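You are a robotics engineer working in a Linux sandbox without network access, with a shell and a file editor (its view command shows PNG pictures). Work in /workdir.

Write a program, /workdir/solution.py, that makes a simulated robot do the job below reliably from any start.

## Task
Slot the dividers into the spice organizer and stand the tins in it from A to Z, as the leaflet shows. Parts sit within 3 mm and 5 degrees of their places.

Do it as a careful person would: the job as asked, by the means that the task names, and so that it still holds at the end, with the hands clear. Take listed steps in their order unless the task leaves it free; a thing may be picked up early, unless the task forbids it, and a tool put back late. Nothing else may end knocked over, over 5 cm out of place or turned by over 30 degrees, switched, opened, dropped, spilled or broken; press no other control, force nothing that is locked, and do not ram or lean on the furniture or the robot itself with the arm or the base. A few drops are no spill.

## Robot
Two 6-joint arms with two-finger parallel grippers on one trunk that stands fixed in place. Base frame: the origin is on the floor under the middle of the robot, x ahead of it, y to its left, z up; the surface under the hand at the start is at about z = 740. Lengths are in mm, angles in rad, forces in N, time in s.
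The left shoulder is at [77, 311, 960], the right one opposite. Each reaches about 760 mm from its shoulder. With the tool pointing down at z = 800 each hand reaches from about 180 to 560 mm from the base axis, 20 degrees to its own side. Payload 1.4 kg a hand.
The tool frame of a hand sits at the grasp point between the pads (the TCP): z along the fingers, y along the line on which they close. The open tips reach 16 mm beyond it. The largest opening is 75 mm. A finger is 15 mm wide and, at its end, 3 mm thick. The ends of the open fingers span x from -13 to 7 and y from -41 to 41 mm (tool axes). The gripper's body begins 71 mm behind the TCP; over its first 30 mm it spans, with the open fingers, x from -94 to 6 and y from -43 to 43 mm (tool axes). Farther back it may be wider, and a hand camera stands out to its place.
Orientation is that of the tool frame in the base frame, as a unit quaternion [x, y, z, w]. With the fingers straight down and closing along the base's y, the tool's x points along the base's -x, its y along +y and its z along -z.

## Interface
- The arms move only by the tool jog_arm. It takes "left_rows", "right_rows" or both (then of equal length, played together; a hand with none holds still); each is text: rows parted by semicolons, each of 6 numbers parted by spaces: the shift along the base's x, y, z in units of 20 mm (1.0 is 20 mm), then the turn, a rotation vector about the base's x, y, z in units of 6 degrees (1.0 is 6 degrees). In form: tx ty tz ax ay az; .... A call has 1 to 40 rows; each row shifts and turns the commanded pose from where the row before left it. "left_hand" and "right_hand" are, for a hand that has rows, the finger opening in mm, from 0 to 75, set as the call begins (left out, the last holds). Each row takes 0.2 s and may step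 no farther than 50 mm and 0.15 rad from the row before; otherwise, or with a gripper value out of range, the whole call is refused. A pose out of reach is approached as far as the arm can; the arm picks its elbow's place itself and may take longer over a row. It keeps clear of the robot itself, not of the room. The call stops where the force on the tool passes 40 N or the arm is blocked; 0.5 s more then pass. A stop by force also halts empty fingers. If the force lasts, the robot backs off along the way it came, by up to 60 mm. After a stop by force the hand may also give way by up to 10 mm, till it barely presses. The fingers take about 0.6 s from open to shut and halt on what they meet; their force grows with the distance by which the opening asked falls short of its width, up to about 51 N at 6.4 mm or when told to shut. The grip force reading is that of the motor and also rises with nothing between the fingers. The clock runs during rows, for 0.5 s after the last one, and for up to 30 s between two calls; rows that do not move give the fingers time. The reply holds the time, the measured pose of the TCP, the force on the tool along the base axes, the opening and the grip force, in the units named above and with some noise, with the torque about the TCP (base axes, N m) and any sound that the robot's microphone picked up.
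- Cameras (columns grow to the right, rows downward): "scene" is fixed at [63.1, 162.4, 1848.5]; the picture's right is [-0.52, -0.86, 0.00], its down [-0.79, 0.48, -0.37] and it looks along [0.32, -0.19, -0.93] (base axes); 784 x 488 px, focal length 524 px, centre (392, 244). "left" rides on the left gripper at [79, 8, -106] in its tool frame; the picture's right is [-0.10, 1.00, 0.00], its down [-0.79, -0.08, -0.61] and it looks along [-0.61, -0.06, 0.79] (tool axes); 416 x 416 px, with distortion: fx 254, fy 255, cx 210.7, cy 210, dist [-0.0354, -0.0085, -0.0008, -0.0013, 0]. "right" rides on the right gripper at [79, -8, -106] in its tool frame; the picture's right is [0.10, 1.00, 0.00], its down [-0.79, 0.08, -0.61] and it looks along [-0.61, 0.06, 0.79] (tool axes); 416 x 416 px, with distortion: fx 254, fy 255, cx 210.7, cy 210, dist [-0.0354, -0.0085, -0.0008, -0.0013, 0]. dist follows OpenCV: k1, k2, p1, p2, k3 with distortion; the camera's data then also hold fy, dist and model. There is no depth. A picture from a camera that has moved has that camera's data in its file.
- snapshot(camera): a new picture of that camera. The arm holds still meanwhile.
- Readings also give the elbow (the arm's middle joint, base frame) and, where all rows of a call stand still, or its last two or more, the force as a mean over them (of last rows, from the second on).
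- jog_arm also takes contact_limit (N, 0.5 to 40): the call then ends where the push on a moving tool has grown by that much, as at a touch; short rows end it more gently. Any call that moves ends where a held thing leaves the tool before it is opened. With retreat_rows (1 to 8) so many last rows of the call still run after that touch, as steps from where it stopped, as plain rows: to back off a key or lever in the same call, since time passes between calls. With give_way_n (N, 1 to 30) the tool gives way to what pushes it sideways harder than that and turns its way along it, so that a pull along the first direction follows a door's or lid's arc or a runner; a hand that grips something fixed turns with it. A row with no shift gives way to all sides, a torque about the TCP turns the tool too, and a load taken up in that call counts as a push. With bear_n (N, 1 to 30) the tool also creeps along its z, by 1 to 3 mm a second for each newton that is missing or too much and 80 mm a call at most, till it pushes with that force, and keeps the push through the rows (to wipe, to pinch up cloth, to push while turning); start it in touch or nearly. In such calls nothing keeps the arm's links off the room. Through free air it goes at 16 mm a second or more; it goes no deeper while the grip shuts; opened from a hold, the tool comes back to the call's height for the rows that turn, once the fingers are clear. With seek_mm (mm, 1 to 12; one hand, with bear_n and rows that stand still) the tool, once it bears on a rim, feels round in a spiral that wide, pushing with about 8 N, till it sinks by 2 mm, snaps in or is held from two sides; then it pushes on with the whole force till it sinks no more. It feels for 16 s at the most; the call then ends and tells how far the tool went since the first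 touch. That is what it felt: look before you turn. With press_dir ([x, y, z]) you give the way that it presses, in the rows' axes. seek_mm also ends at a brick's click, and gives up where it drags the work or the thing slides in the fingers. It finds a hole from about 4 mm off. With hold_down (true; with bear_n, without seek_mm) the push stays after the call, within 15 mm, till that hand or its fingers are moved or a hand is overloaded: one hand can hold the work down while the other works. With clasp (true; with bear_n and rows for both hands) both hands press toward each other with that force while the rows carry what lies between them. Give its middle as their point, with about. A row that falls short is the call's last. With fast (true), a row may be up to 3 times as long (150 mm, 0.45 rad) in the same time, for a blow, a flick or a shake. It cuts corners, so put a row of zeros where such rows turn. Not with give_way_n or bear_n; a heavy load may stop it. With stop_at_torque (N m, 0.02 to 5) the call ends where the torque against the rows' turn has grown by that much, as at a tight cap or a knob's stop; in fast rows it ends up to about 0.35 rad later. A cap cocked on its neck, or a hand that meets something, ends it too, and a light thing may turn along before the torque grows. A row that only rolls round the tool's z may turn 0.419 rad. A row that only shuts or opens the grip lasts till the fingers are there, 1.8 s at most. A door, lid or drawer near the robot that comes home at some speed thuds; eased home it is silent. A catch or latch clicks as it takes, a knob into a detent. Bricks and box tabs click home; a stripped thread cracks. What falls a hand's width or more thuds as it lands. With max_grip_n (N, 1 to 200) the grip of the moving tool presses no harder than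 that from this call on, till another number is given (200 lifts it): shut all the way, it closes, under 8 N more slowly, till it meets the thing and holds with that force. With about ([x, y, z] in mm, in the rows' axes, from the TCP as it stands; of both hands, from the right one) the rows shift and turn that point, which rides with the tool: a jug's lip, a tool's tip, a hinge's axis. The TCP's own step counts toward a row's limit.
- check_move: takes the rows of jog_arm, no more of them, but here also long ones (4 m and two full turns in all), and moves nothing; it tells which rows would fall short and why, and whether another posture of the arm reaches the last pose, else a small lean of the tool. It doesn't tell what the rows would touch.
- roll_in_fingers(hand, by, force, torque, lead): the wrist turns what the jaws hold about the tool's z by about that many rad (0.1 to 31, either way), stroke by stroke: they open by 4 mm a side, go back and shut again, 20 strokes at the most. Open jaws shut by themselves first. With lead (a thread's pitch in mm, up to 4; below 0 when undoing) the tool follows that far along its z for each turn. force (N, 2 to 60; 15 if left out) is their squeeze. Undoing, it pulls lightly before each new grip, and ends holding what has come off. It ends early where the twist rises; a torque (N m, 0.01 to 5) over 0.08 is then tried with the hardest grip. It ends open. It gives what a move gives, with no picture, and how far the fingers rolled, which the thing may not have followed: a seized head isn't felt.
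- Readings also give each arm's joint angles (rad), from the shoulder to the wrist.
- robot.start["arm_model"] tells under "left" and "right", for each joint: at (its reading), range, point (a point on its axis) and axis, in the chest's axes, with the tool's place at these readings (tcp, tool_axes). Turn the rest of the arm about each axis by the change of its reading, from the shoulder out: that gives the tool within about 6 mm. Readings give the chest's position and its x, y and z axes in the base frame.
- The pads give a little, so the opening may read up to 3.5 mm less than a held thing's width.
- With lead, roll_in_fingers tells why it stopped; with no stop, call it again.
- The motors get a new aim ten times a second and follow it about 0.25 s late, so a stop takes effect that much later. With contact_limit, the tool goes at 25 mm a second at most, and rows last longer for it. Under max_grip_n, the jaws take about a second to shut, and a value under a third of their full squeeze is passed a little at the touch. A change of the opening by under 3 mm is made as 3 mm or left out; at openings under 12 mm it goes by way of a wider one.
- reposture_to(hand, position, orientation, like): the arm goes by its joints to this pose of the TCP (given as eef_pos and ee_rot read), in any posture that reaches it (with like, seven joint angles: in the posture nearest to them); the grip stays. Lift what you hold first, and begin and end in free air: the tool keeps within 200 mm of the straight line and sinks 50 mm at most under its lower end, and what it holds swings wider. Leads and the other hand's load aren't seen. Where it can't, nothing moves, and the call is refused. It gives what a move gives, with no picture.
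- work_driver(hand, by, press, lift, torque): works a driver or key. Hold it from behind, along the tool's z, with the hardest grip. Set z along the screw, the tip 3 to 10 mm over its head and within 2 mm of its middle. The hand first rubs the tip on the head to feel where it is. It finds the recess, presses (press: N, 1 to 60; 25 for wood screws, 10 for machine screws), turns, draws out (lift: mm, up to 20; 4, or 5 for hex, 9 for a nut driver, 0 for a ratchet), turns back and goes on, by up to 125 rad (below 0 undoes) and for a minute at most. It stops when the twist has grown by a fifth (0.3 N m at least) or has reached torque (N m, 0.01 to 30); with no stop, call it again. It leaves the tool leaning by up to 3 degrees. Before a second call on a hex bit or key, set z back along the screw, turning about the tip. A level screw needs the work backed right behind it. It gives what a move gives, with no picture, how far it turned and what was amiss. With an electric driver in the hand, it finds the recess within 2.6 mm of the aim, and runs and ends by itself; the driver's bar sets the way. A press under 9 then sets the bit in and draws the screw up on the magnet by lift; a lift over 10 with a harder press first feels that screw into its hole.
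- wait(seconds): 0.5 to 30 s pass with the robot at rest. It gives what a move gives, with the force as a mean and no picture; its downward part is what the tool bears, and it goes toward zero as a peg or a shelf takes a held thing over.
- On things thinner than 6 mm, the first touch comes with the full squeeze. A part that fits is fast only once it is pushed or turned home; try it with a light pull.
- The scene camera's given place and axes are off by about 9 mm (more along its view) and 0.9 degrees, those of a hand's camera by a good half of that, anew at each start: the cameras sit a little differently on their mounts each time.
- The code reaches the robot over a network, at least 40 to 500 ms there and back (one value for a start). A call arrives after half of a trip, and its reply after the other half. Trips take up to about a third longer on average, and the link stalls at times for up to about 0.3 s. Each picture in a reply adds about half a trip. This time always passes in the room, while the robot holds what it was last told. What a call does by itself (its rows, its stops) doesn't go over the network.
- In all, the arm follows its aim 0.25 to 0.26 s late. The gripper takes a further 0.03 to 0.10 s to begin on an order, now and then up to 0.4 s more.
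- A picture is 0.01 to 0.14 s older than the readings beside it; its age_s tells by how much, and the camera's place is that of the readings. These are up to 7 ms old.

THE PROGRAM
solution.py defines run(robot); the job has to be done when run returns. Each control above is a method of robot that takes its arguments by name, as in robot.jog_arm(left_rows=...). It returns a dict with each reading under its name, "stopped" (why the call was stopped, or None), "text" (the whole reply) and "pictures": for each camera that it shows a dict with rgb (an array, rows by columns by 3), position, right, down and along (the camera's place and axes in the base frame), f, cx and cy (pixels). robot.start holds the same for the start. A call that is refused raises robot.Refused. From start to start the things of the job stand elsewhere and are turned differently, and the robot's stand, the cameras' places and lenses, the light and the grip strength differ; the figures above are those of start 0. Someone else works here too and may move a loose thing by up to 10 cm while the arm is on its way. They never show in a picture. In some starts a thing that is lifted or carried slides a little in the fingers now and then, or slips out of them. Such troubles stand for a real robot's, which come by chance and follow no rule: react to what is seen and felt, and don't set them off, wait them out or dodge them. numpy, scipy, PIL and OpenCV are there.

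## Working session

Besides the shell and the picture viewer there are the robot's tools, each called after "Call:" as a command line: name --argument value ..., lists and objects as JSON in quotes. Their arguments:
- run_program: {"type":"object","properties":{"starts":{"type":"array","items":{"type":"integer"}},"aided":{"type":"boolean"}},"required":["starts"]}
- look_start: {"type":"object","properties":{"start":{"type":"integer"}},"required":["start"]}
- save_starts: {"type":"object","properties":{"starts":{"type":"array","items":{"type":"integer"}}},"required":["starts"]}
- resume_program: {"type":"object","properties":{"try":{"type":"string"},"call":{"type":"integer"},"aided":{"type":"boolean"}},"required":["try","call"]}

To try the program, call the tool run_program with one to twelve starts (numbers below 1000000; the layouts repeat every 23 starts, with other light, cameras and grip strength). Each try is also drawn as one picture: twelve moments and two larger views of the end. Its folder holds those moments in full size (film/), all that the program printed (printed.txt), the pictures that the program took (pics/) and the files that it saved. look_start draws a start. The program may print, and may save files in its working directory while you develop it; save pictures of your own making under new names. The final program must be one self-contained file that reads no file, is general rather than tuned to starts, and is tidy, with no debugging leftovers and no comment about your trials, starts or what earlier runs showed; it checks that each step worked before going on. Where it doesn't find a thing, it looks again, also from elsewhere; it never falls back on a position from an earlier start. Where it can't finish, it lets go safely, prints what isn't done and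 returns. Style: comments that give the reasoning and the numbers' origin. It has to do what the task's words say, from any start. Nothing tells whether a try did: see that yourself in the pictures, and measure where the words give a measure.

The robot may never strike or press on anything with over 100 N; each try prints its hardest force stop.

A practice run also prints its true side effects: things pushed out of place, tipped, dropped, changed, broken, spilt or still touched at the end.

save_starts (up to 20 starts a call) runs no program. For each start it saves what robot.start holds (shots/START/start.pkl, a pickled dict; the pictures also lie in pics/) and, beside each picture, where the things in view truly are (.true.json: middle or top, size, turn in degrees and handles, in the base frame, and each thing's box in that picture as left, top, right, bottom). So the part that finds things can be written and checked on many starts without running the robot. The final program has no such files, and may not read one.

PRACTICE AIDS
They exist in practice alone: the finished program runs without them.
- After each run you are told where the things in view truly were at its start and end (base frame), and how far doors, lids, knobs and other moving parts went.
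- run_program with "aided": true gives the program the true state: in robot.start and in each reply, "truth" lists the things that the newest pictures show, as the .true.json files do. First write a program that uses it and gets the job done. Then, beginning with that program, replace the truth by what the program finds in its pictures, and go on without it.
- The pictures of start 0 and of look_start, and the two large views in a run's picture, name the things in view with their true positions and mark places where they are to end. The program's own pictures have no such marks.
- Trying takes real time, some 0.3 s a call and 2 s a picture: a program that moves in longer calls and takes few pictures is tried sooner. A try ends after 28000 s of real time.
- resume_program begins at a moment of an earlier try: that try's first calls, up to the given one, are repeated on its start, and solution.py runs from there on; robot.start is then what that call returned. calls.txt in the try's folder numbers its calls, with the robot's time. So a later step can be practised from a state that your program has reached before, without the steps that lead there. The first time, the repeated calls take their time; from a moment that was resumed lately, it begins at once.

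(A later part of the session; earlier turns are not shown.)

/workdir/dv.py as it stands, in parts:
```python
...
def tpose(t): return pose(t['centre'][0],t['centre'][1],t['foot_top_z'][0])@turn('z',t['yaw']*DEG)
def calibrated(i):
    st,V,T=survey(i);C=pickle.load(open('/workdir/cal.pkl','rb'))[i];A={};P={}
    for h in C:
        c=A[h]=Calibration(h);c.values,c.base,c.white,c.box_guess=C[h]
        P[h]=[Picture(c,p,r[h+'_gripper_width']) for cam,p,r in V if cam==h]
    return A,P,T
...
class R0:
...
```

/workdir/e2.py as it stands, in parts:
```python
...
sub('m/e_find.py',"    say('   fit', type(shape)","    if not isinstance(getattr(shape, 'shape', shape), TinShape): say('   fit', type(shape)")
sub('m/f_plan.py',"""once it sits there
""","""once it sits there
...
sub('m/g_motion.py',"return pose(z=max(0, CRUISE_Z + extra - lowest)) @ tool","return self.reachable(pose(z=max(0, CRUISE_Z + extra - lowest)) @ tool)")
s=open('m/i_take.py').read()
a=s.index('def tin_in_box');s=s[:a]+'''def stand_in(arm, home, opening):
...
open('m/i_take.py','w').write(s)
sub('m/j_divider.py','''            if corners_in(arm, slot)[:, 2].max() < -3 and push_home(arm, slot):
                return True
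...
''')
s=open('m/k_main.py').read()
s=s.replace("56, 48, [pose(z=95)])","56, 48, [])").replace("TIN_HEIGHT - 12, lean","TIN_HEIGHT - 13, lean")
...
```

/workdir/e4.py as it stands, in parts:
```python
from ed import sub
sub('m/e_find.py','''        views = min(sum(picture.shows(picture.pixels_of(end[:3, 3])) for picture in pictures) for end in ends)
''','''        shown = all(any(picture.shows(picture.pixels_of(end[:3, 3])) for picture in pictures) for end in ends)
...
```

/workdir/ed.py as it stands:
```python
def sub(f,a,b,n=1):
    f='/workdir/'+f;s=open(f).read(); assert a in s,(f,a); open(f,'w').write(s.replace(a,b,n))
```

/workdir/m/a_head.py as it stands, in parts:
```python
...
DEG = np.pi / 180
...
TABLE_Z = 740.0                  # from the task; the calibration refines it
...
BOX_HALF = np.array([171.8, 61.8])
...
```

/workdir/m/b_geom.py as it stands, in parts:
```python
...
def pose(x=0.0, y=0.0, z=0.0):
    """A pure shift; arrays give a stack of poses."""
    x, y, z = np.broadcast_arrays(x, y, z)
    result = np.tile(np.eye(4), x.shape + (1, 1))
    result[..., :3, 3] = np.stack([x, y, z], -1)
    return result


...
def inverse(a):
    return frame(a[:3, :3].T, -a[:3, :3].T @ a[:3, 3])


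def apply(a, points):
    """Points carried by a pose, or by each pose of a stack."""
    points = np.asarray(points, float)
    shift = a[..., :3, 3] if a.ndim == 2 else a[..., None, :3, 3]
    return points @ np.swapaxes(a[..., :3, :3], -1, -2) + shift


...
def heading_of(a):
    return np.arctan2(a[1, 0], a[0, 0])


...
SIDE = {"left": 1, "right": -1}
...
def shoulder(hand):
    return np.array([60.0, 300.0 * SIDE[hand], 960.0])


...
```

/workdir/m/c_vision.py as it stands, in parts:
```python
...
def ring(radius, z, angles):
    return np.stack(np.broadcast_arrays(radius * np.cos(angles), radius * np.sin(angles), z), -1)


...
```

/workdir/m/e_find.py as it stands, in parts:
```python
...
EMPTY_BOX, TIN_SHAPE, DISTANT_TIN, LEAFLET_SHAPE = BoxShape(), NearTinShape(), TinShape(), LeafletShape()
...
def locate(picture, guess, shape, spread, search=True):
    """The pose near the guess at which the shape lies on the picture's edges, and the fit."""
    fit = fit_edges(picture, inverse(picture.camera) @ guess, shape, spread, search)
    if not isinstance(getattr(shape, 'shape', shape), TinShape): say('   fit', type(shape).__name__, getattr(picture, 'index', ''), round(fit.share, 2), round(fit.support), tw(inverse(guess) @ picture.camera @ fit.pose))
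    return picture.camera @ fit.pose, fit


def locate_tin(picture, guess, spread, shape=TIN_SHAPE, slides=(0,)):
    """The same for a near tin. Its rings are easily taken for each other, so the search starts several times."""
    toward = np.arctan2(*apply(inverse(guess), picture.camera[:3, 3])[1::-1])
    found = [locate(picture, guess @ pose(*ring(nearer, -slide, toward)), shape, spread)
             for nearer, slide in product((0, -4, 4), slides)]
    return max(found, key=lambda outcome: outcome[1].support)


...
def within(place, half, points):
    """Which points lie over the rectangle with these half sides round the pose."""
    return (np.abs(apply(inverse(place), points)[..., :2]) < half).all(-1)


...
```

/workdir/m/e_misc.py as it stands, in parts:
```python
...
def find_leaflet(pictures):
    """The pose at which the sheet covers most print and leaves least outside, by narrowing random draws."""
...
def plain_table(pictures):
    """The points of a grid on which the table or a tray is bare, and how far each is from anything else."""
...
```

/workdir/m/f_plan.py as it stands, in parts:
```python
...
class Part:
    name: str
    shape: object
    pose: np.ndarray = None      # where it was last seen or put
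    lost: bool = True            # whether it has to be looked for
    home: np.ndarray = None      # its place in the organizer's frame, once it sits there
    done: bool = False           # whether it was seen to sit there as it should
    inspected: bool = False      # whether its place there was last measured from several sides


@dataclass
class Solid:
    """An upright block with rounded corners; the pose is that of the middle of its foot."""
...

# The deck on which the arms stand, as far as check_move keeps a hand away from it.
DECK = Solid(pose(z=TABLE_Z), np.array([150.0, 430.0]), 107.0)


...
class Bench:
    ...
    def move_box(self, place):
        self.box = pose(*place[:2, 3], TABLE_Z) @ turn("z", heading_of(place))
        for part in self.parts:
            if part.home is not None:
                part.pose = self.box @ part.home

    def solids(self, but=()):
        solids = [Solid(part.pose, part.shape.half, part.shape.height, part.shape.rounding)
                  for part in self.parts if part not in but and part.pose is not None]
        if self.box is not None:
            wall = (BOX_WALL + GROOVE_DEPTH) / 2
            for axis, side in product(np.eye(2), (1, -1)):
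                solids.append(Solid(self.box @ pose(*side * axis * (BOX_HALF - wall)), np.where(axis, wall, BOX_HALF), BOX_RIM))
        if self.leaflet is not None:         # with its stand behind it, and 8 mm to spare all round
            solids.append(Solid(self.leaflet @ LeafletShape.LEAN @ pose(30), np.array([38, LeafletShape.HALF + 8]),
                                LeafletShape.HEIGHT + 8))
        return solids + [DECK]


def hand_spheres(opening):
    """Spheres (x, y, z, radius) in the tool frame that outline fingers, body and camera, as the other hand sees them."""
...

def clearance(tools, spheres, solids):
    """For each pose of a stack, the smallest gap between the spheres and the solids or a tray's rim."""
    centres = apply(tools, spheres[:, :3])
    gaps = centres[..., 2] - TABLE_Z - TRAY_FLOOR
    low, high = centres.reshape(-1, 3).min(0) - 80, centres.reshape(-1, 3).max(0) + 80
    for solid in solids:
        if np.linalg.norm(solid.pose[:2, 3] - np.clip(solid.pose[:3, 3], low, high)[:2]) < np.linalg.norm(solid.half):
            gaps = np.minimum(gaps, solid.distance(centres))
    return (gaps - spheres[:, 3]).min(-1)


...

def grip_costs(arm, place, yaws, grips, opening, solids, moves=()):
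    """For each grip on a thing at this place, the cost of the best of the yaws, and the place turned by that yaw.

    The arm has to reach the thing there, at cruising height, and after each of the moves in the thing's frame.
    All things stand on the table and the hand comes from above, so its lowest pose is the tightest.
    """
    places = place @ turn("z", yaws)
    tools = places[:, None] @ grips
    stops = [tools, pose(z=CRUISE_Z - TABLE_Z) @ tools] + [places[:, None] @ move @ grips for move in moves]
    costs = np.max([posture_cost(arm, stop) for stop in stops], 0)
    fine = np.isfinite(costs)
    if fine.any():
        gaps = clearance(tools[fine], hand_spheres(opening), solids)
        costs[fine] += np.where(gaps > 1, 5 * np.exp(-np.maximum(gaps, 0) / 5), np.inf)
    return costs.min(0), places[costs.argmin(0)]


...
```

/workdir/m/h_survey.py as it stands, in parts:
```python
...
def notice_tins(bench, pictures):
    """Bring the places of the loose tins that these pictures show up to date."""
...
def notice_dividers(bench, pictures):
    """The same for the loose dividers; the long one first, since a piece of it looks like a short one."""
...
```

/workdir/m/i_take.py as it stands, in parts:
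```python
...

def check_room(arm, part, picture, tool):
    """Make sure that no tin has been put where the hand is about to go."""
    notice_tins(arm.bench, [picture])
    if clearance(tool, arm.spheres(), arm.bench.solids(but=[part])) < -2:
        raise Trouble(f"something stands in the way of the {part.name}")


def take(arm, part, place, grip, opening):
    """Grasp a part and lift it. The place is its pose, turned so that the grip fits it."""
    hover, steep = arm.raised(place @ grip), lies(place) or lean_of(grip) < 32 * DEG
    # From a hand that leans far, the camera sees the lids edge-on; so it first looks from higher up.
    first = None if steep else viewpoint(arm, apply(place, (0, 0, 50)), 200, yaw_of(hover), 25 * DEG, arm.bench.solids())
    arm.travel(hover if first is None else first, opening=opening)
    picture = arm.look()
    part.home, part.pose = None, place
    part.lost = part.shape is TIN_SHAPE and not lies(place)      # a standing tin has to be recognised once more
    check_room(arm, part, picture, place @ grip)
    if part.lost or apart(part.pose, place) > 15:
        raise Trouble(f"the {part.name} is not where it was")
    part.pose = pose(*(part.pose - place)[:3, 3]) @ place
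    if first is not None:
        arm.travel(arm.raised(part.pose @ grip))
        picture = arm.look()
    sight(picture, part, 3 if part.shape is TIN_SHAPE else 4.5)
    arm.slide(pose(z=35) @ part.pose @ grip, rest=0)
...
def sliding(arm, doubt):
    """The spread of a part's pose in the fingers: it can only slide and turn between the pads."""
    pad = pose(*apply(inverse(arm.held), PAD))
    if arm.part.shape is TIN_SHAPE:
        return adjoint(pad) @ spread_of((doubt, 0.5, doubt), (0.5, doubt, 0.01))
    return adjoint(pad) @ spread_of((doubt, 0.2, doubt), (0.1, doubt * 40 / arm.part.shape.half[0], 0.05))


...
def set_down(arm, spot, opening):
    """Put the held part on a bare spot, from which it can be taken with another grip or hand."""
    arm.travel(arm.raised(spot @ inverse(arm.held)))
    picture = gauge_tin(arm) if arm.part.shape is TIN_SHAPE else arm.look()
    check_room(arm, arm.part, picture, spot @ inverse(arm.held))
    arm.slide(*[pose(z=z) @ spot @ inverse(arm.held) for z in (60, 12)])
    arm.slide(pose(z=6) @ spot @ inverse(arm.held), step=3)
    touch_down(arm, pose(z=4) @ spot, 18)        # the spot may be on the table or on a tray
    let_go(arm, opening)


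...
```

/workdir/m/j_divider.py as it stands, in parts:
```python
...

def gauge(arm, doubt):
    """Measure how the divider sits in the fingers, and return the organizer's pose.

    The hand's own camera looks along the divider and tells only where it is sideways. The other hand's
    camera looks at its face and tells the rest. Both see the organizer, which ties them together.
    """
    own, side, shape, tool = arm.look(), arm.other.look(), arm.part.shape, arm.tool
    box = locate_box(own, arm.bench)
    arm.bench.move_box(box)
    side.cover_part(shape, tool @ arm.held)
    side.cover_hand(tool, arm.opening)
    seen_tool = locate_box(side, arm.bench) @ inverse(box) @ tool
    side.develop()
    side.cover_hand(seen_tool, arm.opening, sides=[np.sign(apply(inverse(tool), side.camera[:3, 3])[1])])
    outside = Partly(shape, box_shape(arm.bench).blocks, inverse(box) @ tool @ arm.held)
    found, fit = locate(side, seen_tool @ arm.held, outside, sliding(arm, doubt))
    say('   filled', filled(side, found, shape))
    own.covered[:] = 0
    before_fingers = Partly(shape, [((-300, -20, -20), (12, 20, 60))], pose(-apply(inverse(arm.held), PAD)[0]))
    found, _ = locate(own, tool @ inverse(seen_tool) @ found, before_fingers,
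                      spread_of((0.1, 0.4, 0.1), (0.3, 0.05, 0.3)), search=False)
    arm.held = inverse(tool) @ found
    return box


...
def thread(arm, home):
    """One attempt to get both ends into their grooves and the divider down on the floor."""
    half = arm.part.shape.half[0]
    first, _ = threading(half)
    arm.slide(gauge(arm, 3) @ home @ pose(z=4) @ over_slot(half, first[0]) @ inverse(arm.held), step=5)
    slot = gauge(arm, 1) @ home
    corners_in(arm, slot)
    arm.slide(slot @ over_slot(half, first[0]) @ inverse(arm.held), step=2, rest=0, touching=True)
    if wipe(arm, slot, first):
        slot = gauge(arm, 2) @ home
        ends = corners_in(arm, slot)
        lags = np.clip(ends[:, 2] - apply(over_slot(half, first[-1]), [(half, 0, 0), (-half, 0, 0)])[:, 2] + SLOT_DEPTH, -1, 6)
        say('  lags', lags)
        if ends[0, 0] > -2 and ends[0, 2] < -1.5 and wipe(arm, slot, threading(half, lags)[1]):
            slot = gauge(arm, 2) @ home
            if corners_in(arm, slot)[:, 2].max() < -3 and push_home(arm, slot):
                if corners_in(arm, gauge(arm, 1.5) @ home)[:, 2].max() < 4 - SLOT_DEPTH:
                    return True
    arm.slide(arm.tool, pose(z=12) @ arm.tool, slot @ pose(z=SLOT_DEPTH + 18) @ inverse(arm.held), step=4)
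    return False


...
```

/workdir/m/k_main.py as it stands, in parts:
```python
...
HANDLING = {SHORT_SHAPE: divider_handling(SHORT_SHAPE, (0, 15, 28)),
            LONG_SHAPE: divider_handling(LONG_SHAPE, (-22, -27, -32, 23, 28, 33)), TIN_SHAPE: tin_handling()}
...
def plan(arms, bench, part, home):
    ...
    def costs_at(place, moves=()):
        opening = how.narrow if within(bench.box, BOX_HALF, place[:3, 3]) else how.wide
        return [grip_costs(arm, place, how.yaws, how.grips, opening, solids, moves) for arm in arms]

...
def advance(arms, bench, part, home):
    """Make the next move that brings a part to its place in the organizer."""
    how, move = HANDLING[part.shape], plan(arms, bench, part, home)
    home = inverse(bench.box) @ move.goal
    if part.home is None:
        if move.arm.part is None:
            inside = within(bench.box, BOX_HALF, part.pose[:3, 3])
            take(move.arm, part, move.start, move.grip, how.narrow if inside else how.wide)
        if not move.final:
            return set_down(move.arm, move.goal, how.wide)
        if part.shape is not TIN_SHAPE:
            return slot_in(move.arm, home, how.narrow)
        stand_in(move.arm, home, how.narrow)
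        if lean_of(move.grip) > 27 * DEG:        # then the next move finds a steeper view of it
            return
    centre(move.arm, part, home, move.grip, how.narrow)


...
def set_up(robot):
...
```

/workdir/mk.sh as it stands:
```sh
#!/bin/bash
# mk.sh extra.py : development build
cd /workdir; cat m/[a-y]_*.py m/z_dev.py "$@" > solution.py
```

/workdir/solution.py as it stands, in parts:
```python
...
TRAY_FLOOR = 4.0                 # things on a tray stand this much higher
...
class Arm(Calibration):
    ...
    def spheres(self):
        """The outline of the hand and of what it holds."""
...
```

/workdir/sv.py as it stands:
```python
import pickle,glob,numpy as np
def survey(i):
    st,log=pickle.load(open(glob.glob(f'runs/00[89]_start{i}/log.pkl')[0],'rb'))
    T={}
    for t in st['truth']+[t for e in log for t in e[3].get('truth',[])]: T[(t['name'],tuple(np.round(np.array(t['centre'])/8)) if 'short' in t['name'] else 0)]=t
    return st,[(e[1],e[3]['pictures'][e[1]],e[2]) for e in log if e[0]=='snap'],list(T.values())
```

```bash
cd /workdir && python - <<'EOF'
from ed import sub
sub('m/f_plan.py','''# The deck on which the arms stand, as far as check_move keeps a hand away from it.
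DECK = Solid(pose(z=TABLE_Z), np.array([150.0, 430.0]), 107.0)
''','''# The deck on which the arms stand and both shoulders, as far as check_move keeps a hand away from them.
ROBOT = [Solid(pose(z=TABLE_Z), np.array([150.0, 430.0]), 107.0),
         *(Solid(pose(*shoulder(hand)[:2], TABLE_Z), np.full(2, 84.0), 290.0, 84.0) for hand in SIDE)]
''')
sub('m/f_plan.py','return solids + [DECK]','return solids + ROBOT')
sub('m/f_plan.py','''    inspected: bool = False      # whether its place there was last measured from several sides
''','''    inspected: bool = False      # whether its place there was last measured from several sides
    tried: list = field(default_factory=list)        # the tool poses in which it was to be taken or placed
''')
sub('m/f_plan.py','def grip_costs(arm, place, yaws, grips, opening, solids, moves=()):','def grip_costs(arm, place, yaws, grips, opening, solids, moves=(), tried=()):')
sub('m/f_plan.py','''    fine = np.isfinite(costs)
    if fine.any():''','''    for tool in tried:           # what has to be done again is better done some 25 degrees or 30 mm differently
        costs += 5 * np.exp(-(((tools - tool) * [1.6, 1.6, 1.6, 1 / 30]) ** 2).sum((-1, -2)))
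    fine = np.isfinite(costs)
    if fine.any():''')
sub('m/k_main.py','how.grips, opening, solids, moves) for arm in arms]','how.grips, opening, solids, moves, part.tried) for arm in arms]')
sub('m/k_main.py','''        if move.arm.part is None:
            inside = within(bench.box, BOX_HALF, part.pose[:3, 3])
            take(move.arm, part, move.start, move.grip, how.narrow if inside else how.wide)
''','''        if move.arm.part is None:
            inside = within(bench.box, BOX_HALF, part.pose[:3, 3])
            part.tried.append(move.start @ move.grip)
            take(move.arm, part, move.start, move.grip, how.narrow if inside else how.wide)
        part.tried.append(move.goal @ move.grip)
''')
sub('m/j_divider.py','''    found, fit = locate(side, seen_tool @ arm.held, outside, sliding(arm, doubt))
''','''    guesses = [seen_tool @ arm.held @ pose(z=-slide) for slide in slides]
    found, _ = best_of(side, guesses, outside, sliding(arm, doubt))
''')
sub('m/j_divider.py','def gauge(arm, doubt):','def gauge(arm, doubt, slides=(0,)):')
sub('m/j_divider.py','gauge(arm, 3) @ home','gauge(arm, 3, slides=(0, 8)) @ home')
sub('m/e_find.py','''def locate_tin(picture, guess, spread, shape=TIN_SHAPE, slides=(0,)):
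    """The same for a near tin. Its rings are easily taken for each other, so the search starts several times."""
    toward = np.arctan2(*apply(inverse(guess), picture.camera[:3, 3])[1::-1])
    found = [locate(picture, guess @ pose(*ring(nearer, -slide, toward)), shape, spread)
             for nearer, slide in product((0, -4, 4), slides)]
    return max(found, key=lambda outcome: outcome[1].support)
''','''def best_of(picture, guesses, shape, spread):
    """The same from several guesses."""
    return max((locate(picture, guess, shape, spread) for guess in guesses), key=lambda outcome: outcome[1].support)


def locate_tin(picture, guess, spread, shape=TIN_SHAPE, slides=(0,)):
    """The same for a near tin. Its rings are easily taken for each other, so the search starts several times."""
    toward = np.arctan2(*apply(inverse(guess), picture.camera[:3, 3])[1::-1])
    guesses = [guess @ pose(*ring(nearer, -slide, toward)) for nearer, slide in product((0, -4, 4), slides)]
    return best_of(picture, guesses, shape, spread)
''')
EOF
./mk.sh; cat dv.py | head -80; time python t40.py 2>&1 | cut -c1-260
```

```text
import os;os.environ['OPENBLAS_NUM_THREADS']='1'
import glob,pickle,sys,time
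for f in sorted(glob.glob('/workdir/m/[a-y]_*.py')): exec(compile(open(f).read(),f,'exec'))
np.set_printoptions(precision=2,suppress=True,linewidth=190)
cv2.setNumThreads(1)
from sv import survey
def big(p,s=1,g=1): return cv2.resize((255*(np.clip(p.rgb[...,::-1],0,255)/255)**g).astype(np.uint8),None,fx=s,fy=s,interpolation=cv2.INTER_CUBIC)
def dots(im,uv,s=1,col=(0,255,0),r=10):
    for u in np.reshape(uv,(-1,2)):
        if abs(u).max()<3000: cv2.circle(im,(int((u[0]+.5)*s*16-8),int((u[1]+.5)*s*16-8)),r,col,-1,cv2.LINE_AA,4)
def show(im,p,T,shape,s=1,col=(0,255,0),r=10): dots(im,p.project(apply(T,shape.edges(inverse(T)[:3,3])[:,0])),s,col,r)
def txt(im,t,at=(4,16)): cv2.putText(im,str(t),at,0,.5,(0,0,0),3);cv2.putText(im,str(t),at,0,.5,(0,255,255),1)
def grid(ims,n,name='s'):
    ims=list(ims)
    while len(ims)%n: ims.append(np.zeros_like(ims[0]))
    cv2.imwrite(f'/workdir/v/{name}.png',np.vstack([np.hstack(ims[i:i+n]) for i in range(0,len(ims),n)]))
def tw(T): return to_twist(T)*[1,1,1,57.3,57.3,57.3]
def tpose(t): return pose(t['centre'][0],t['centre'][1],t['foot_top_z'][0])@turn('z',t['yaw']*DEG)
def calibrated(i):
    st,V,T=survey(i);C=pickle.load(open('/workdir/cal.pkl','rb'))[i];A={};P={}
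    for h in C:
        c=A[h]=Calibration(h);c.values,c.base,c.white,c.box_guess=C[h]
        P[h]=[Picture(c,p,r[h+'_gripper_width']) for cam,p,r in V if cam==h]
    return A,P,T
class Lazy:
    def __init__(self,L): self.L=L;self.c={}
    def __len__(self): return len(self.L)
    def __iter__(self): return (self.make(k) for k in range(len(self.L)))
    def make(self,k):
        e=self.L[k];c=Calibration(e['hand']);c.values,c.base,c.white,c.box_guess=e['cal']
        p=Picture(c,e['data'],e['opening']);p.truth=e['truth'];p.tag=e['tag'];p.e=e;p.index=k;return p
    def __getitem__(self,k):
        if isinstance(k,slice): return [self[i] for i in range(len(self.L))[k]]
        if k not in self.c: self.c[k]=self.make(k)
        return self.c[k]
    def tagged(self,t): return (self.make(k) for k,e in enumerate(self.L) if e['tag'].startswith(t))
def load(run): return Lazy(pickle.load(open(glob.glob(f'/workdir/runs/{run}*')[0]+'/log.pkl','rb')))
def checkpoint(*a): pass
SAID=[]
def say(*a): SAID.append(a)
class TinStub: half=np.array([20.,20.]);height=70.;rounding=20.
def shape_of(n): return LONG_SHAPE if 'long' in n else SHORT_SHAPE if 'short' in n else TinStub
def world(i):
    T=survey(23+i)[2];bench=Bench();bench.box=tpose(T[0])
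    bench.parts=[Part(t['name'],shape_of(t['name']),tpose(t)) for t in T[1:]]
    A={h:Calibration(h) for h in SIDE}
    for a in A.values(): a.bench=bench
    return bench,A
def tpl(): pass

class R0:
    start={h+'_ee_rot':[0,1,0,0] for h in SIDE}|{h+'_eef_pos':[260,460*SIDE[h],970] for h in SIDE}|{h+'_gripper_width':75 for h in SIDE}
def bench_at(p):
    arms,b=set_up(R0);b.box,b.leaflet=p.e['box'],p.e['leaflet']
    for q,v in zip(b.parts,p.e['parts']): q.pose,q.lost,q.home=v
    return b
def final_cal(P,n=None):
    """give the survey pictures their arm's final calibration"""
    for h in SIDE:
        last=[p for p in P if p.e['hand']==h and p.e['leaflet'] is not None][0].arm
        for p in P[:n]:
            if p.e['hand']==h: p.arm=last;p.develop()
def said():
    for s in SAID:
        if s[0]!='   fit': print(*s)
    SAID.clear()
0 5s 2s ['anise!11', 'orega?', 'peppe?'] r10/1 r10/1 r5/1 r5/1 r10/1 r10/4 l55/4 l45/3 r20/2 l20/2 r20/2 l5/2 r20/2 r20/2 l40/4 l50/5 l20/2 r30/3
1 5s 2s [] r15/1 r10/1 r10/1 r10/1 r10/1 r10/4 r30/2 r20/2 r20/2 r40/3 r30/2 r5/2 l55/5 r20/2 l25/3 l35/3 l40/4 r20/2
2 5s 2s [] r25/2 r15/1 r10/1 r10/1 r10/1 r20/4 l25/2 r35/2 r20/2 l35/3 r40/2 l55/5 l20/2 r30/2 r40/3 l25/3 l30/3 r45/3
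3 6s 2s ['short?'] r5/9>l25/1 r30/4 r25/2 r15/1 r15/1 r30/5 l40/3 r40/3 r45/3 l45/4 r25/2 r20/2 l25/2 r35/2 l30/3 l30/3 r20/2 l45/4
4 5s 2s [] r15/1 r10/1 r10/1 r5/1 r5/1 r10/4 l40/3 r30/3 r15/2 l20/2 r30/3 l10/2 r0/2 r30/3 r30/3 l55/5 l20/2 l30/3
5 5s 2s [] r5/1 r10/1 r10/1 r10/1 r10/1 r10/4 l40/3 l5/2 r10/2 l20/2 r15/2 l45/4 l0/2 r10/2 l15/2 l20/3 l35/3 l45/4
6 5s 3s ['ginge!21', 'peppe!18'] r5/1 r5/1 r5/1 r5/1 r5/1 r10/4 l10/2 r20/2 r10/2 l15/2 r5/2 l35/3 l0/1 r15/2 l0/2 l20/2 r10/2 l30/3
7 5s 2s [] r10/1 r10/1 r10/1 r10/1 r10/1 r10/4 r15/2 r20/2 r10/2 r40/3 r10/2 r69/8 r10/2 r10/2 r10/2 l45/4 r40/3 r45/4
8 5s 2s [] r15/1 r10/1 r10/1 r10/1 r10/1 r10/4 l15/2 r20/2 r20/2 l35/3 r20/2 r10/2 r30/2 r20/2 l20/2 l40/4 l35/3 r35/2
9 5s 2s [] r10/1 r10/1 r5/1 r5/1 r5/1 r10/4 l10/2 l15/2 r10/2 l30/3 r20/2 l45/4 l5/2 r20/2 l25/3 l20/2 l30/3 l40/3
10 5s 2s [] r5/2 r5/1 r5/1 r5/1 r5/1 r10/4 r30/2 l30/2 r35/2 l35/3 r10/2 r5/2 l20/2 r10/2 l15/2 l20/2 l20/2 l20/2
11 5s 2s [] r10/1 r10/1 r10/1 r10/1 r10/1 r20/5 l20/2 r30/2 r0/2 r35/3 r25/2 r30/2 r5/2 r20/2 l30/3 l45/4 r45/3 r10/2
12 5s 2s [] r5/1 r5/1 r5/1 r5/1 r5/1 r10/4 r55/5 l50/4 r5/2 r25/2 r35/3 r5/2 l60/5 r20/2 l40/3 r20/2 l20/2 l10/2
13 5s 3s [] r30/5 r20/1 r15/1 r10/1 r10/1 r20/4 l15/2 l5/2 l15/2 l15/2 r30/2 l25/3 l0/1 r30/2 l10/2 l10/2 l20/2 l20/2
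14 5s 3s [] r10/8>l15/1 r30/2 r20/1 r15/1 r10/1 r30/5 l20/2 l20/2 r30/2 l35/3 NONE r20/2 r65/6 r30/2 l20/2 l30/3 l30/3 l40/4
15 5s 4s [] r15/1 r10/1 r10/1 r10/1 r10/1 r5/4 r40/3 r10/2 r15/2 l20/2 r15/2 l5/2 l10/8>r20/2 r20/2 r20/2 l25/3 l20/2 l10/2
16 5s 2s ['anise!9'] r15/1 r10/1 r10/1 r10/1 r10/1 r20/4 l50/4 l40/4 r40/2 r50/4 r25/2 r55/4 l30/2 r50/4 r40/2 l35/4 l45/4 r45/3
17 5s 3s [] r20/1 r15/1 r10/1 r10/1 r10/1 r20/5 l30/2 l40/3 r60/5 r40/3 r30/2 l25/9>r15/2 l55/4 r35/2 r15/2 l45/4 r10/2 r50/6
18 5s 3s ['fenne!8'] r15/1 r10/1 r10/1 r10/1 r15/1 r20/4 l55/4 l50/4 r35/3 l40/3 r55/5 l40/3 r20/2 r40/4 r20/2 l50/4 l65/13>r15/2 l55/5
19 5s 2s [] r30/2 r20/1 r15/1 r10/1 r10/1 r20/4 l40/3 r10/2 r35/3 l20/2 r25/3 l10/2 l55/6 r55/5 l35/3 l30/3 l20/2 r50/5
20 5s 2s [] r10/1 r10/1 r5/1 r5/1 r5/1 r10/4 r10/2 r40/3 r10/2 r30/2 r0/2 r15/2 l20/2 r20/2 l30/3 r30/2 r50/4 r50/4
21 5s 2s [] r30/2 r20/1 r15/1 r10/1 r10/1 r20/5 l30/2 l45/4 r30/2 l40/3 r45/3 r20/2 l10/2 l20/2 l20/2 l30/3 l35/3 l45/4
22 5s 4s [] r15/1 r10/1 r10/1 r10/1 r10/1 r10/4 l40/3 r20/2 r35/2 r45/3 r20/2 r45/4 r20/2 r30/2 l30/3 l35/3 r20/2 l69/10
real	1m30.456s
user	2m47.598s
sys	0m6.594s
```

```bash
cd /workdir && cat > t70.py <<'EOF'
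from dv import *
A,P,T=calibrated(37);P=P['left']+P['right']
arms,bench=set_up(R0);bench.move_box(tpose(T[0]))
bench.leaflet,bench.bare=find_leaflet(P),plain_table(P)
notice_tins(bench,P);notice_dividers(bench,P)
for t in T: print(t['name'],t['centre'])
print(bench.leaflet[:3,3],heading_of(bench.leaflet)/DEG)
for p in bench.parts: print(p.name,p.pose[:3,3])
part=[p for p in bench.parts if 'fennel' in p.name][0]
part.pose=tpose([t for t in T if 'fennel' in t['name']][0])
how=HANDLING[TIN_SHAPE]
for arm in arms:
    print(arm.hand,np.linalg.norm(part.pose[:2,3]-shoulder(arm.hand)[:2]))
    print(grip_costs(arm,part.pose,how.yaws,how.grips,56,bench.solids(but=[part]))[0])
    print(grip_costs(arm,part.pose,how.yaws,how.grips,56,[])[0])
EOF
python t70.py
```

```text
spice organizer [510.0, -19.0, 764.0]
short divider [353.0, -329.0, 764.0]
short divider [389.0, -329.0, 764.0]
short divider [425.0, -329.0, 764.0]
short divider [461.0, -329.0, 764.0]
short divider [497.0, -330.0, 764.0]
long divider [494.0, -438.0, 764.0]
anise tin [440.0, 226.0, 779.0]
basil tin [350.0, -35.0, 775.0]
chili tin [363.0, -108.0, 775.0]
dill tin [466.0, 334.0, 779.0]
fennel tin [811.0, -310.0, 775.0]
ginger tin [355.0, 110.0, 775.0]
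mace tin [665.0, 33.0, 775.0]
nutmeg tin [397.0, -183.0, 775.0]
oregano tin [545.0, 363.0, 779.0]
pepper tin [607.0, 474.0, 775.0]
[744.66 -26.17 740.  ] -1.5966468849993025
short divider [ 353.84 -329.79  744.16]
short divider [ 389.88 -329.46  744.11]
short divider [ 425.94 -329.23  743.91]
short divider [ 461.93 -329.4   744.03]
short divider [ 497.73 -329.1   743.93]
long divider [ 495.8  -437.41  744.04]
anise tin [440.35 229.05 741.95]
basil tin [349.81 -35.16 742.15]
chili tin [ 362.96 -108.22  742.32]
dill tin [467.4  335.95 741.87]
fennel tin [ 806.8  -309.    742.66]
ginger tin [354.8 110.8 742. ]
mace tin [661.59  32.57 742.18]
nutmeg tin [ 396.84 -182.83  742.09]
oregano tin [546.81 365.73 741.97]
pepper tin [607.74 476.35 741.45]
sumac tin [419.2  470.96 741.75]
turmeric tin [621.03 121.47 741.69]
left 967.5231263385904
[inf inf inf inf inf inf inf inf inf inf inf inf inf inf inf inf inf inf inf inf inf inf inf inf inf]
[inf inf inf inf inf inf inf inf inf inf inf inf inf inf inf inf inf inf inf inf inf inf inf inf inf]
right 751.0665749452575
[inf inf inf inf inf inf inf inf inf inf inf inf inf inf inf inf inf inf inf inf inf inf inf inf inf]
[inf inf inf inf inf inf inf inf inf inf inf inf inf inf inf inf inf inf inf inf inf inf inf inf inf]
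```

```bash
cd /workdir && python - <<'EOF'
from ed import sub
sub('m/f_plan.py','''def clearance(tools, spheres, solids):
    """For each pose of a stack, the smallest gap between the spheres and the solids or a tray's rim."""
    centres = apply(tools, spheres[:, :3])
    gaps = centres[..., 2] - TABLE_Z - TRAY_FLOOR
''','''def clearance(tools, spheres, solids, foot=np.inf):
    """For each pose of a stack, the smallest gap between the spheres and the solids or a tray's rim.

    Far out the table may appear lower than it is; the foot of a thing that stands there tells by how much.
    """
    centres = apply(tools, spheres[:, :3])
    gaps = centres[..., 2] - min(TABLE_Z + TRAY_FLOOR, foot + 2)
''')
sub('m/f_plan.py','gaps = clearance(tools[fine], hand_spheres(opening), solids)','gaps = clearance(tools[fine], hand_spheres(opening), solids, place[2, 3])')
sub('m/i_take.py','''def check_room(arm, part, picture, tool):
    """Make sure that no tin has been put where the hand is about to go."""
    notice_tins(arm.bench, [picture])
    if clearance(tool, arm.spheres(), arm.bench.solids(but=[part])) < -2:''','''def check_room(arm, part, picture, place, grip):
    """Make sure that no tin has been put where the hand is about to go."""
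    notice_tins(arm.bench, [picture])
    if clearance(place @ grip, arm.spheres(), arm.bench.solids(but=[part]), place[2, 3]) < -2:''')
sub('m/i_take.py','check_room(arm, part, picture, place @ grip)','check_room(arm, part, picture, place, grip)')
sub('m/i_take.py','check_room(arm, arm.part, picture, spot @ inverse(arm.held))','check_room(arm, arm.part, picture, spot, inverse(arm.held))')
EOF
python t70.py | tail -6; ./mk.sh; python -m pyflakes solution.py
```

```text
left 967.5231263385904
[inf inf inf inf inf inf inf inf inf inf inf inf inf inf inf inf inf inf inf inf inf inf inf inf inf]
[inf inf inf inf inf inf inf inf inf inf inf inf inf inf inf inf inf inf inf inf inf inf inf inf inf]
right 751.0665749452575
[ inf  inf  inf  inf  inf  inf  inf  inf  inf  inf  inf  inf  inf  inf  inf  inf 3.58 3.28  inf  inf  inf  inf  inf  inf  inf]
[ inf  inf  inf  inf  inf  inf  inf  inf  inf  inf  inf  inf  inf  inf  inf  inf 3.58 3.28  inf  inf  inf  inf  inf  inf  inf]
python3.13: No module named pyflakes
```

Call:
run_program --starts '[14,4,5,6,3,18]' --aided true

```text
start 14: the program ran to its end; ended at 1150 s after 600 calls; force stops 0; side effects: none; picture: runs/040_start14/film.png
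truly, at the start (base frame, mm): spice organizer middle [510.0, -19.0, 764.0], turned -91.0 degrees; short divider middle [353.0, -329.0, 764.0], turned -90.0 degrees; short divider middle [389.0, -329.0, 764.0], turned -90.0 degrees; short divider middle [425.0, -329.0, 764.0], turned -90.0 degrees; short divider middle [461.0, -329.0, 764.0], turned -90.0 degrees; short divider middle [497.0, -329.0, 764.0], turned -90.0 degrees; long divider middle [495.0, -437.0, 764.0], turned 0.0 degrees; anise tin middle [440.0, 226.0, 779.0], turned 20.0 degrees; basil tin middle [350.0, -35.0, 775.0], turned 82.0 degrees; chili tin middle [363.0, -108.0, 775.0], turned -123.0 degrees; dill tin middle [466.0, 334.0, 779.0], turned 29.0 degrees; fennel tin middle [811.0, -310.0, 775.0], turned 85.0 degrees; ginger tin middle [355.0, 111.0, 775.0], turned -129.0 degrees; mace tin middle [665.0, 33.0, 775.0], turned 177.0 degrees; nutmeg tin middle [397.0, -183.0, 775.0], turned -155.0 degrees; oregano tin middle [545.0, 363.0, 779.0], turned -153.0 degrees
truly, at the end (base frame, mm): spice organizer middle [509.0, -19.0, 764.0], turned -91.0 degrees; short divider middle [511.0, 91.0, 769.0], turned -1.0 degrees; short divider middle [510.0, 36.0, 769.0], turned -1.0 degrees; short divider middle [510.0, -19.0, 769.0], turned -1.0 degrees; short divider middle [509.0, -74.0, 769.0], turned -1.0 degrees; short divider middle [508.0, -129.0, 769.0], turned -1.0 degrees; long divider middle [509.0, -19.0, 769.0], turned 89.0 degrees; anise tin middle [539.0, 118.0, 784.0], turned -11.0 degrees; basil tin middle [539.0, 64.0, 784.0], turned 96.0 degrees; chili tin middle [538.0, 9.0, 784.0], turned -101.0 degrees; dill tin middle [535.0, -47.0, 784.0], turned -32.0 degrees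; fennel tin middle [535.0, -101.0, 784.0], turned 143.0 degrees; ginger tin middle [534.0, -155.0, 784.0], turned -145.0 degrees; mace tin middle [484.0, 119.0, 784.0], turned 153.0 degrees; nutmeg tin middle [483.0, 65.0, 784.0], turned -119.0 degrees; oregano tin middle [481.0, 9.0, 784.0], turned 153.0 degrees
the short divider does not go in
the mace tin is not where it was
All dividers and tins are in their places.

start 4: the program ran to its end; ended at 1316 s after 738 calls; force stops 2, the hardest at 40 N; side effects: spices pepper is still touched; picture: runs/040_start4/film.png
truly, at the start (base frame, mm): spice organizer middle [431.0, -103.0, 764.0], turned 81.0 degrees; short divider middle [320.0, -390.0, 764.0], turned -90.0 degrees; short divider middle [356.0, -390.0, 764.0], turned -90.0 degrees; short divider middle [392.0, -390.0, 764.0], turned -90.0 degrees; short divider middle [428.0, -390.0, 764.0], turned -90.0 degrees; short divider middle [464.0, -390.0, 764.0], turned -90.0 degrees; long divider middle [462.0, -498.0, 764.0], turned 0.0 degrees; anise tin middle [369.0, 284.0, 779.0], turned -118.0 degrees; basil tin middle [595.0, -92.0, 775.0], turned -18.0 degrees; chili tin middle [548.0, -333.0, 779.0], turned -135.0 degrees; dill tin middle [503.0, 240.0, 779.0], turned 123.0 degrees; fennel tin middle [583.0, -567.0, 775.0], turned 173.0 degrees; ginger tin middle [356.0, 407.0, 775.0], turned 148.0 degrees; mace tin middle [289.0, -130.0, 775.0], turned -152.0 degrees; nutmeg tin middle [504.0, -651.0, 775.0], turned -77.0 degrees; oregano tin middle [430.0, 143.0, 779.0], turned 26.0 degrees
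truly, at the end (base frame, mm): spice organizer middle [430.0, -104.0, 764.0], turned 81.0 degrees; short divider middle [448.0, 5.0, 769.0], turned -9.0 degrees; short divider middle [439.0, -49.0, 769.0], turned -9.0 degrees; short divider middle [430.0, -103.0, 769.0], turned -9.0 degrees; short divider middle [421.0, -158.0, 769.0], turned -9.0 degrees; short divider middle [412.0, -212.0, 769.0], turned -9.0 degrees; long divider middle [430.0, -103.0, 769.0], turned 81.0 degrees; anise tin middle [381.0, -233.0, 784.0], turned 157.0 degrees; basil tin middle [391.0, -180.0, 784.0], turned -95.0 degrees; chili tin middle [397.0, -126.0, 784.0], turned -99.0 degrees; dill tin middle [408.0, -73.0, 784.0], turned 75.0 degrees; fennel tin middle [418.0, -19.0, 784.0], turned -113.0 degrees; ginger tin middle [426.0, 36.0, 784.0], turned 161.0 degrees; mace tin middle [435.0, -244.0, 784.0], turned -139.0 degrees; nutmeg tin middle [445.0, -190.0, 784.0], turned -87.0 degrees; oregano tin middle [453.0, -134.0, 784.0], turned 9.0 degrees
ft arm cannot reach
the left arm cannot reach
the left arm cannot reach
there is no free way for the left arm
the left arm cannot reach
the left arm cannot reach
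the left arm cannot reach
the left arm cannot reach
the left arm cannot reach
the left arm cannot reach
the left arm cannot reach
the left arm cannot reach
the left arm cannot reach
the left arm cannot reach
the left arm cannot reach
there is no free way for the left arm
there is no free way for the left arm
the left arm cannot reach
the left arm cannot reach
the left arm cannot reach
the left arm cannot reach
the left arm cannot reach
the left arm cannot reach
the left arm cannot reach
the left arm cannot reach
the left arm cannot reach
the left arm cannot reach
the left arm cannot reach
there is no free way for the left arm
the left arm cannot reach
the left arm cannot reach
the left arm cannot reach
the left arm cannot reach
the left arm cannot reach
the left arm cannot reach
the left arm cannot reach
the left arm cannot reach
the left arm cannot reach
the left arm cannot reach
the left arm cannot reach
there is no free way for the left arm
the left arm cannot reach
the left arm cannot reach
the left arm cannot reach
the left arm cannot reach
the left arm cannot reach
the left arm cannot reach
the left arm cannot reach
the left arm cannot reach
the left arm cannot reach
the left arm cannot reach
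the left arm cannot reach
there is no free way for the left arm
there is no free way for the left arm
the left arm cannot reach
the left arm cannot reach
the left arm cannot reach
the left arm cannot reach
the left arm cannot reach
the left arm cannot reach
the left arm cannot reach
the left arm cannot reach
the left arm cannot reach
the left arm cannot reach
the left arm cannot reach
there is no free way for the left arm
the left arm cannot reach
the left arm cannot reach
the left arm cannot reach
the left arm cannot reach
the left arm cannot reach
the left arm cannot reach
the left arm cannot reach
the left arm cannot reach
the left arm cannot reach
the left arm cannot reach
the left arm cannot reach
there is no free way for the left arm
the left arm cannot reach
the left arm cannot reach
the left arm cannot reach
the left arm cannot reach
the left arm cannot reach
the left arm cannot reach
the left arm cannot reach
the left arm cannot reach
the left arm cannot reach
the left arm cannot reach
the left arm cannot reach
there is no free way for the left arm
Not done: pepper tin, sumac tin, turmeric tin

start 5: the program ran to its end; ended at 1288 s after 619 calls; force stops 0; side effects: none; picture: runs/040_start5/film.png
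truly, at the start (base frame, mm): spice organizer middle [411.0, -56.0, 764.0], turned -41.0 degrees; short divider middle [260.0, -364.0, 764.0], turned -88.0 degrees; short divider middle [296.0, -363.0, 764.0], turned -88.0 degrees; short divider middle [332.0, -362.0, 764.0], turned -88.0 degrees; short divider middle [368.0, -361.0, 764.0], turned -88.0 degrees; short divider middle [404.0, -360.0, 764.0], turned -88.0 degrees; long divider middle [405.0, -468.0, 764.0], turned 2.0 degrees; anise tin middle [667.0, 408.0, 775.0], turned -120.0 degrees; basil tin middle [302.0, 218.0, 779.0], turned -91.0 degrees; chili tin middle [329.0, -524.0, 775.0], turned -4.0 degrees; dill tin middle [412.0, 290.0, 779.0], turned -67.0 degrees; fennel tin middle [532.0, -413.0, 779.0], turned 147.0 degrees; ginger tin middle [526.0, 455.0, 775.0], turned -66.0 degrees; mace tin middle [369.0, 204.0, 779.0], turned 35.0 degrees; nutmeg tin middle [481.0, -347.0, 779.0], turned 180.0 degrees; oregano tin middle [294.0, 341.0, 779.0], turned -107.0 degrees
truly, at the end (base frame, mm): spice organizer middle [411.0, -56.0, 764.0], turned -41.0 degrees; short divider middle [328.0, 17.0, 769.0], turned 49.0 degrees; short divider middle [370.0, -20.0, 769.0], turned 49.0 degrees; short divider middle [411.0, -56.0, 769.0], turned 49.0 degrees; short divider middle [453.0, -91.0, 769.0], turned 49.0 degrees; short divider middle [495.0, -128.0, 769.0], turned 49.0 degrees; long divider middle [412.0, -56.0, 769.0], turned -41.0 degrees; anise tin middle [327.0, 54.0, 784.0], turned 139.0 degrees; basil tin middle [368.0, 18.0, 784.0], turned -110.0 degrees; chili tin middle [408.0, -16.0, 784.0], turned 45.0 degrees; dill tin middle [452.0, -53.0, 784.0], turned -108.0 degrees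; fennel tin middle [492.0, -88.0, 784.0], turned 166.0 degrees; ginger tin middle [534.0, -125.0, 784.0], turned -144.0 degrees; mace tin middle [291.0, 12.0, 784.0], turned -21.0 degrees; nutmeg tin middle [330.0, -22.0, 784.0], turned -161.0 degrees; oregano tin middle [373.0, -61.0, 784.0], turned -178.0 degrees
All dividers and tins are in their places.

start 6: the program ran to its end; ended at 771 s after 349 calls; force stops 0; side effects: spices long is still touched; picture: runs/040_start6/film.png
truly, at the start (base frame, mm): spice organizer middle [347.0, -65.0, 764.0], turned -89.0 degrees; short divider middle [220.0, -390.0, 764.0], turned -90.0 degrees; short divider middle [256.0, -390.0, 764.0], turned -90.0 degrees; short divider middle [292.0, -390.0, 764.0], turned -90.0 degrees; short divider middle [328.0, -390.0, 764.0], turned -90.0 degrees; short divider middle [364.0, -390.0, 764.0], turned -90.0 degrees; long divider middle [362.0, -498.0, 764.0], turned 0.0 degrees; anise tin middle [477.0, 178.0, 779.0], turned -148.0 degrees; basil tin middle [516.0, -45.0, 775.0], turned 175.0 degrees; chili tin middle [480.0, -143.0, 775.0], turned 57.0 degrees; dill tin middle [362.0, 240.0, 779.0], turned -67.0 degrees; fennel tin middle [456.0, -238.0, 775.0], turned -172.0 degrees; ginger tin middle [330.0, 424.0, 775.0], turned -88.0 degrees; mace tin middle [276.0, 153.0, 779.0], turned -6.0 degrees; nutmeg tin middle [348.0, -604.0, 775.0], turned 151.0 degrees; oregano tin middle [227.0, 307.0, 779.0], turned 114.0 degrees
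truly, at the end (base frame, mm): spice organizer middle [346.0, -65.0, 764.0], turned -90.0 degrees; short divider middle [346.0, 45.0, 769.0], turned 0.0 degrees; short divider middle [345.0, -10.0, 769.0], turned 0.0 degrees; short divider middle [346.0, -65.0, 769.0], turned 0.0 degrees; short divider middle [346.0, -120.0, 769.0], turned 0.0 degrees; short divider middle [347.0, -175.0, 769.0], turned 0.0 degrees; long divider middle [343.0, -65.0, 830.0], turned 90.0 degrees; anise tin middle [477.0, 178.0, 779.0], turned -148.0 degrees; basil tin middle [516.0, -45.0, 775.0], turned 175.0 degrees; chili tin middle [480.0, -143.0, 775.0], turned 57.0 degrees; dill tin middle [362.0, 240.0, 779.0], turned -67.0 degrees; fennel tin middle [456.0, -238.0, 775.0], turned -172.0 degrees; ginger tin middle [330.0, 424.0, 775.0], turned -88.0 degrees; mace tin middle [276.0, 153.0, 779.0], turned -6.0 degrees; nutmeg tin middle [348.0, -604.0, 775.0], turned 151.0 degrees; oregano tin middle [227.0, 307.0, 779.0], turned 114.0 degrees
a view of the divider
the other hand cannot get a view of the divider
the other hand cannot get a view of the divider
the other hand cannot get a view of the divider
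the other hand cannot get a view of the divider
the other hand cannot get a view of the divider
the other hand cannot get a view of the divider
the other hand cannot get a view of the divider
the other hand cannot get a view of the divider
the other hand cannot get a view of the divider
the other hand cannot get a view of the divider
the long divider is not in
the other hand cannot get a view of the divider
the other hand cannot get a view of the divider
the other hand cannot get a view of the divider
the other hand cannot get a view of the divider
the other hand cannot get a view of the divider
the other hand cannot get a view of the divider
the other hand cannot get a view of the divider
the other hand cannot get a view of the divider
the other hand cannot get a view of the divider
the other hand cannot get a view of the divider
the other hand cannot get a view of the divider
the other hand cannot get a view of the divider
the long divider is not in
the other hand cannot get a view of the divider
the other hand cannot get a view of the divider
the other hand cannot get a view of the divider
the other hand cannot get a view of the divider
the other hand cannot get a view of the divider
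the other hand cannot get a view of the divider
the other hand cannot get a view of the divider
the other hand cannot get a view of the divider
the other hand cannot get a view of the divider
the other hand cannot get a view of the divider
the other hand cannot get a view of the divider
the other hand cannot get a view of the divider
the long divider is not in
the other hand cannot get a view of the divider
the other hand cannot get a view of the divider
the other hand cannot get a view of the divider
the other hand cannot get a view of the divider
the other hand cannot get a view of the divider
the other hand cannot get a view of the divider
the other hand cannot get a view of the divider
the other hand cannot get a view of the divider
the other hand cannot get a view of the divider
the other hand cannot get a view of the divider
the other hand cannot get a view of the divider
the other hand cannot get a view of the divider
the long divider is not in
Not done: long divider, anise tin, basil tin, chili tin, dill tin, fennel tin, ginger tin, mace tin, nutmeg tin, oregano tin, pepper tin, sumac tin, turmeric tin

start 3: the program ran to its end; ended at 1296 s after 604 calls; force stops 0; side effects: none; picture: runs/040_start3/film.png
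truly, at the start (base frame, mm): spice organizer middle [541.0, -37.0, 764.0], turned -98.0 degrees; short divider middle [367.0, -325.0, 764.0], turned -92.0 degrees; short divider middle [403.0, -326.0, 764.0], turned -92.0 degrees; short divider middle [439.0, -327.0, 764.0], turned -92.0 degrees; short divider middle [475.0, -328.0, 764.0], turned -92.0 degrees; short divider middle [511.0, -329.0, 764.0], turned -92.0 degrees; long divider middle [506.0, -437.0, 764.0], turned -2.0 degrees; anise tin middle [644.0, 466.0, 775.0], turned 39.0 degrees; basil tin middle [358.0, -20.0, 775.0], turned 49.0 degrees; chili tin middle [691.0, -177.0, 775.0], turned -25.0 degrees; dill tin middle [512.0, 290.0, 779.0], turned -67.0 degrees; fennel tin middle [590.0, -309.0, 779.0], turned -4.0 degrees; ginger tin middle [392.0, 56.0, 775.0], turned 174.0 degrees; mace tin middle [591.0, 310.0, 779.0], turned -76.0 degrees; nutmeg tin middle [509.0, -549.0, 775.0], turned 87.0 degrees; oregano tin middle [403.0, 344.0, 779.0], turned 125.0 degrees
truly, at the end (base frame, mm): spice organizer middle [541.0, -37.0, 764.0], turned -98.0 degrees; short divider middle [556.0, 71.0, 769.0], turned 172.0 degrees; short divider middle [549.0, 17.0, 769.0], turned -8.0 degrees; short divider middle [541.0, -37.0, 769.0], turned -8.0 degrees; short divider middle [534.0, -92.0, 769.0], turned -8.0 degrees; short divider middle [526.0, -146.0, 769.0], turned -8.0 degrees; long divider middle [541.0, -37.0, 769.0], turned 82.0 degrees; anise tin middle [587.0, 94.0, 784.0], turned -29.0 degrees; basil tin middle [579.0, 40.0, 784.0], turned 41.0 degrees; chili tin middle [571.0, -13.0, 784.0], turned -18.0 degrees; dill tin middle [565.0, -69.0, 784.0], turned -90.0 degrees;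 fennel tin middle [557.0, -123.0, 784.0], turned 42.0 degrees; ginger tin middle [550.0, -178.0, 784.0], turned 137.0 degrees; mace tin middle [532.0, 101.0, 784.0], turned -137.0 degrees; nutmeg tin middle [525.0, 49.0, 784.0], turned 154.0 degrees; oregano tin middle [516.0, -6.0, 784.0], turned 50.0 degrees
the chili tin is not where it was
the fennel tin is not where it was
All dividers and tins are in their places.

start 18: the program ran to its end; ended at 1592 s after 717 calls; force stops 0; side effects: none; picture: runs/040_start18/film.png
truly, at the start (base frame, mm): spice organizer middle [466.0, -204.0, 764.0], turned 57.0 degrees; short divider middle [370.0, -490.0, 764.0], turned -90.0 degrees; short divider middle [406.0, -490.0, 764.0], turned -90.0 degrees; short divider middle [442.0, -490.0, 764.0], turned -90.0 degrees; short divider middle [478.0, -490.0, 764.0], turned -90.0 degrees; short divider middle [514.0, -490.0, 764.0], turned -90.0 degrees; long divider middle [512.0, -598.0, 764.0], turned 0.0 degrees; anise tin middle [580.0, 143.0, 779.0], turned -71.0 degrees; basil tin middle [530.0, 338.0, 775.0], turned 119.0 degrees; chili tin middle [488.0, -723.0, 775.0], turned -158.0 degrees; dill tin middle [487.0, 145.0, 779.0], turned -154.0 degrees; fennel tin middle [736.0, -450.0, 775.0], turned -118.0 degrees; ginger tin middle [454.0, 349.0, 775.0], turned -82.0 degrees; mace tin middle [439.0, 63.0, 779.0], turned 33.0 degrees; nutmeg tin middle [664.0, -175.0, 775.0], turned -29.0 degrees; oregano tin middle [362.0, 143.0, 779.0], turned 55.0 degrees
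truly, at the end (base frame, mm): spice organizer middle [461.0, -208.0, 764.0], turned 58.0 degrees; short divider middle [521.0, -115.0, 769.0], turned -32.0 degrees; short divider middle [491.0, -161.0, 769.0], turned -32.0 degrees; short divider middle [462.0, -208.0, 769.0], turned -32.0 degrees; short divider middle [432.0, -254.0, 769.0], turned -32.0 degrees; short divider middle [403.0, -301.0, 769.0], turned -32.0 degrees; long divider middle [461.0, -208.0, 769.0], turned 58.0 degrees; anise tin middle [366.0, -309.0, 784.0], turned -126.0 degrees; basil tin middle [394.0, -262.0, 784.0], turned -18.0 degrees; chili tin middle [424.0, -217.0, 784.0], turned -94.0 degrees; dill tin middle [455.0, -168.0, 784.0], turned 152.0 degrees; fennel tin middle [483.0, -122.0, 784.0], turned -135.0 degrees; ginger tin middle [511.0, -76.0, 784.0], turned -166.0 degrees; mace tin middle [411.0, -340.0, 784.0], turned 0.0 degrees; nutmeg tin middle [441.0, -292.0, 784.0], turned -68.0 degrees; oregano tin middle [470.0, -245.0, 784.0], turned 4.0 degrees
the basil tin is not where it was
the sumac tin is not where it was
the organizer is not where it was
All dividers and tins are in their places.
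```

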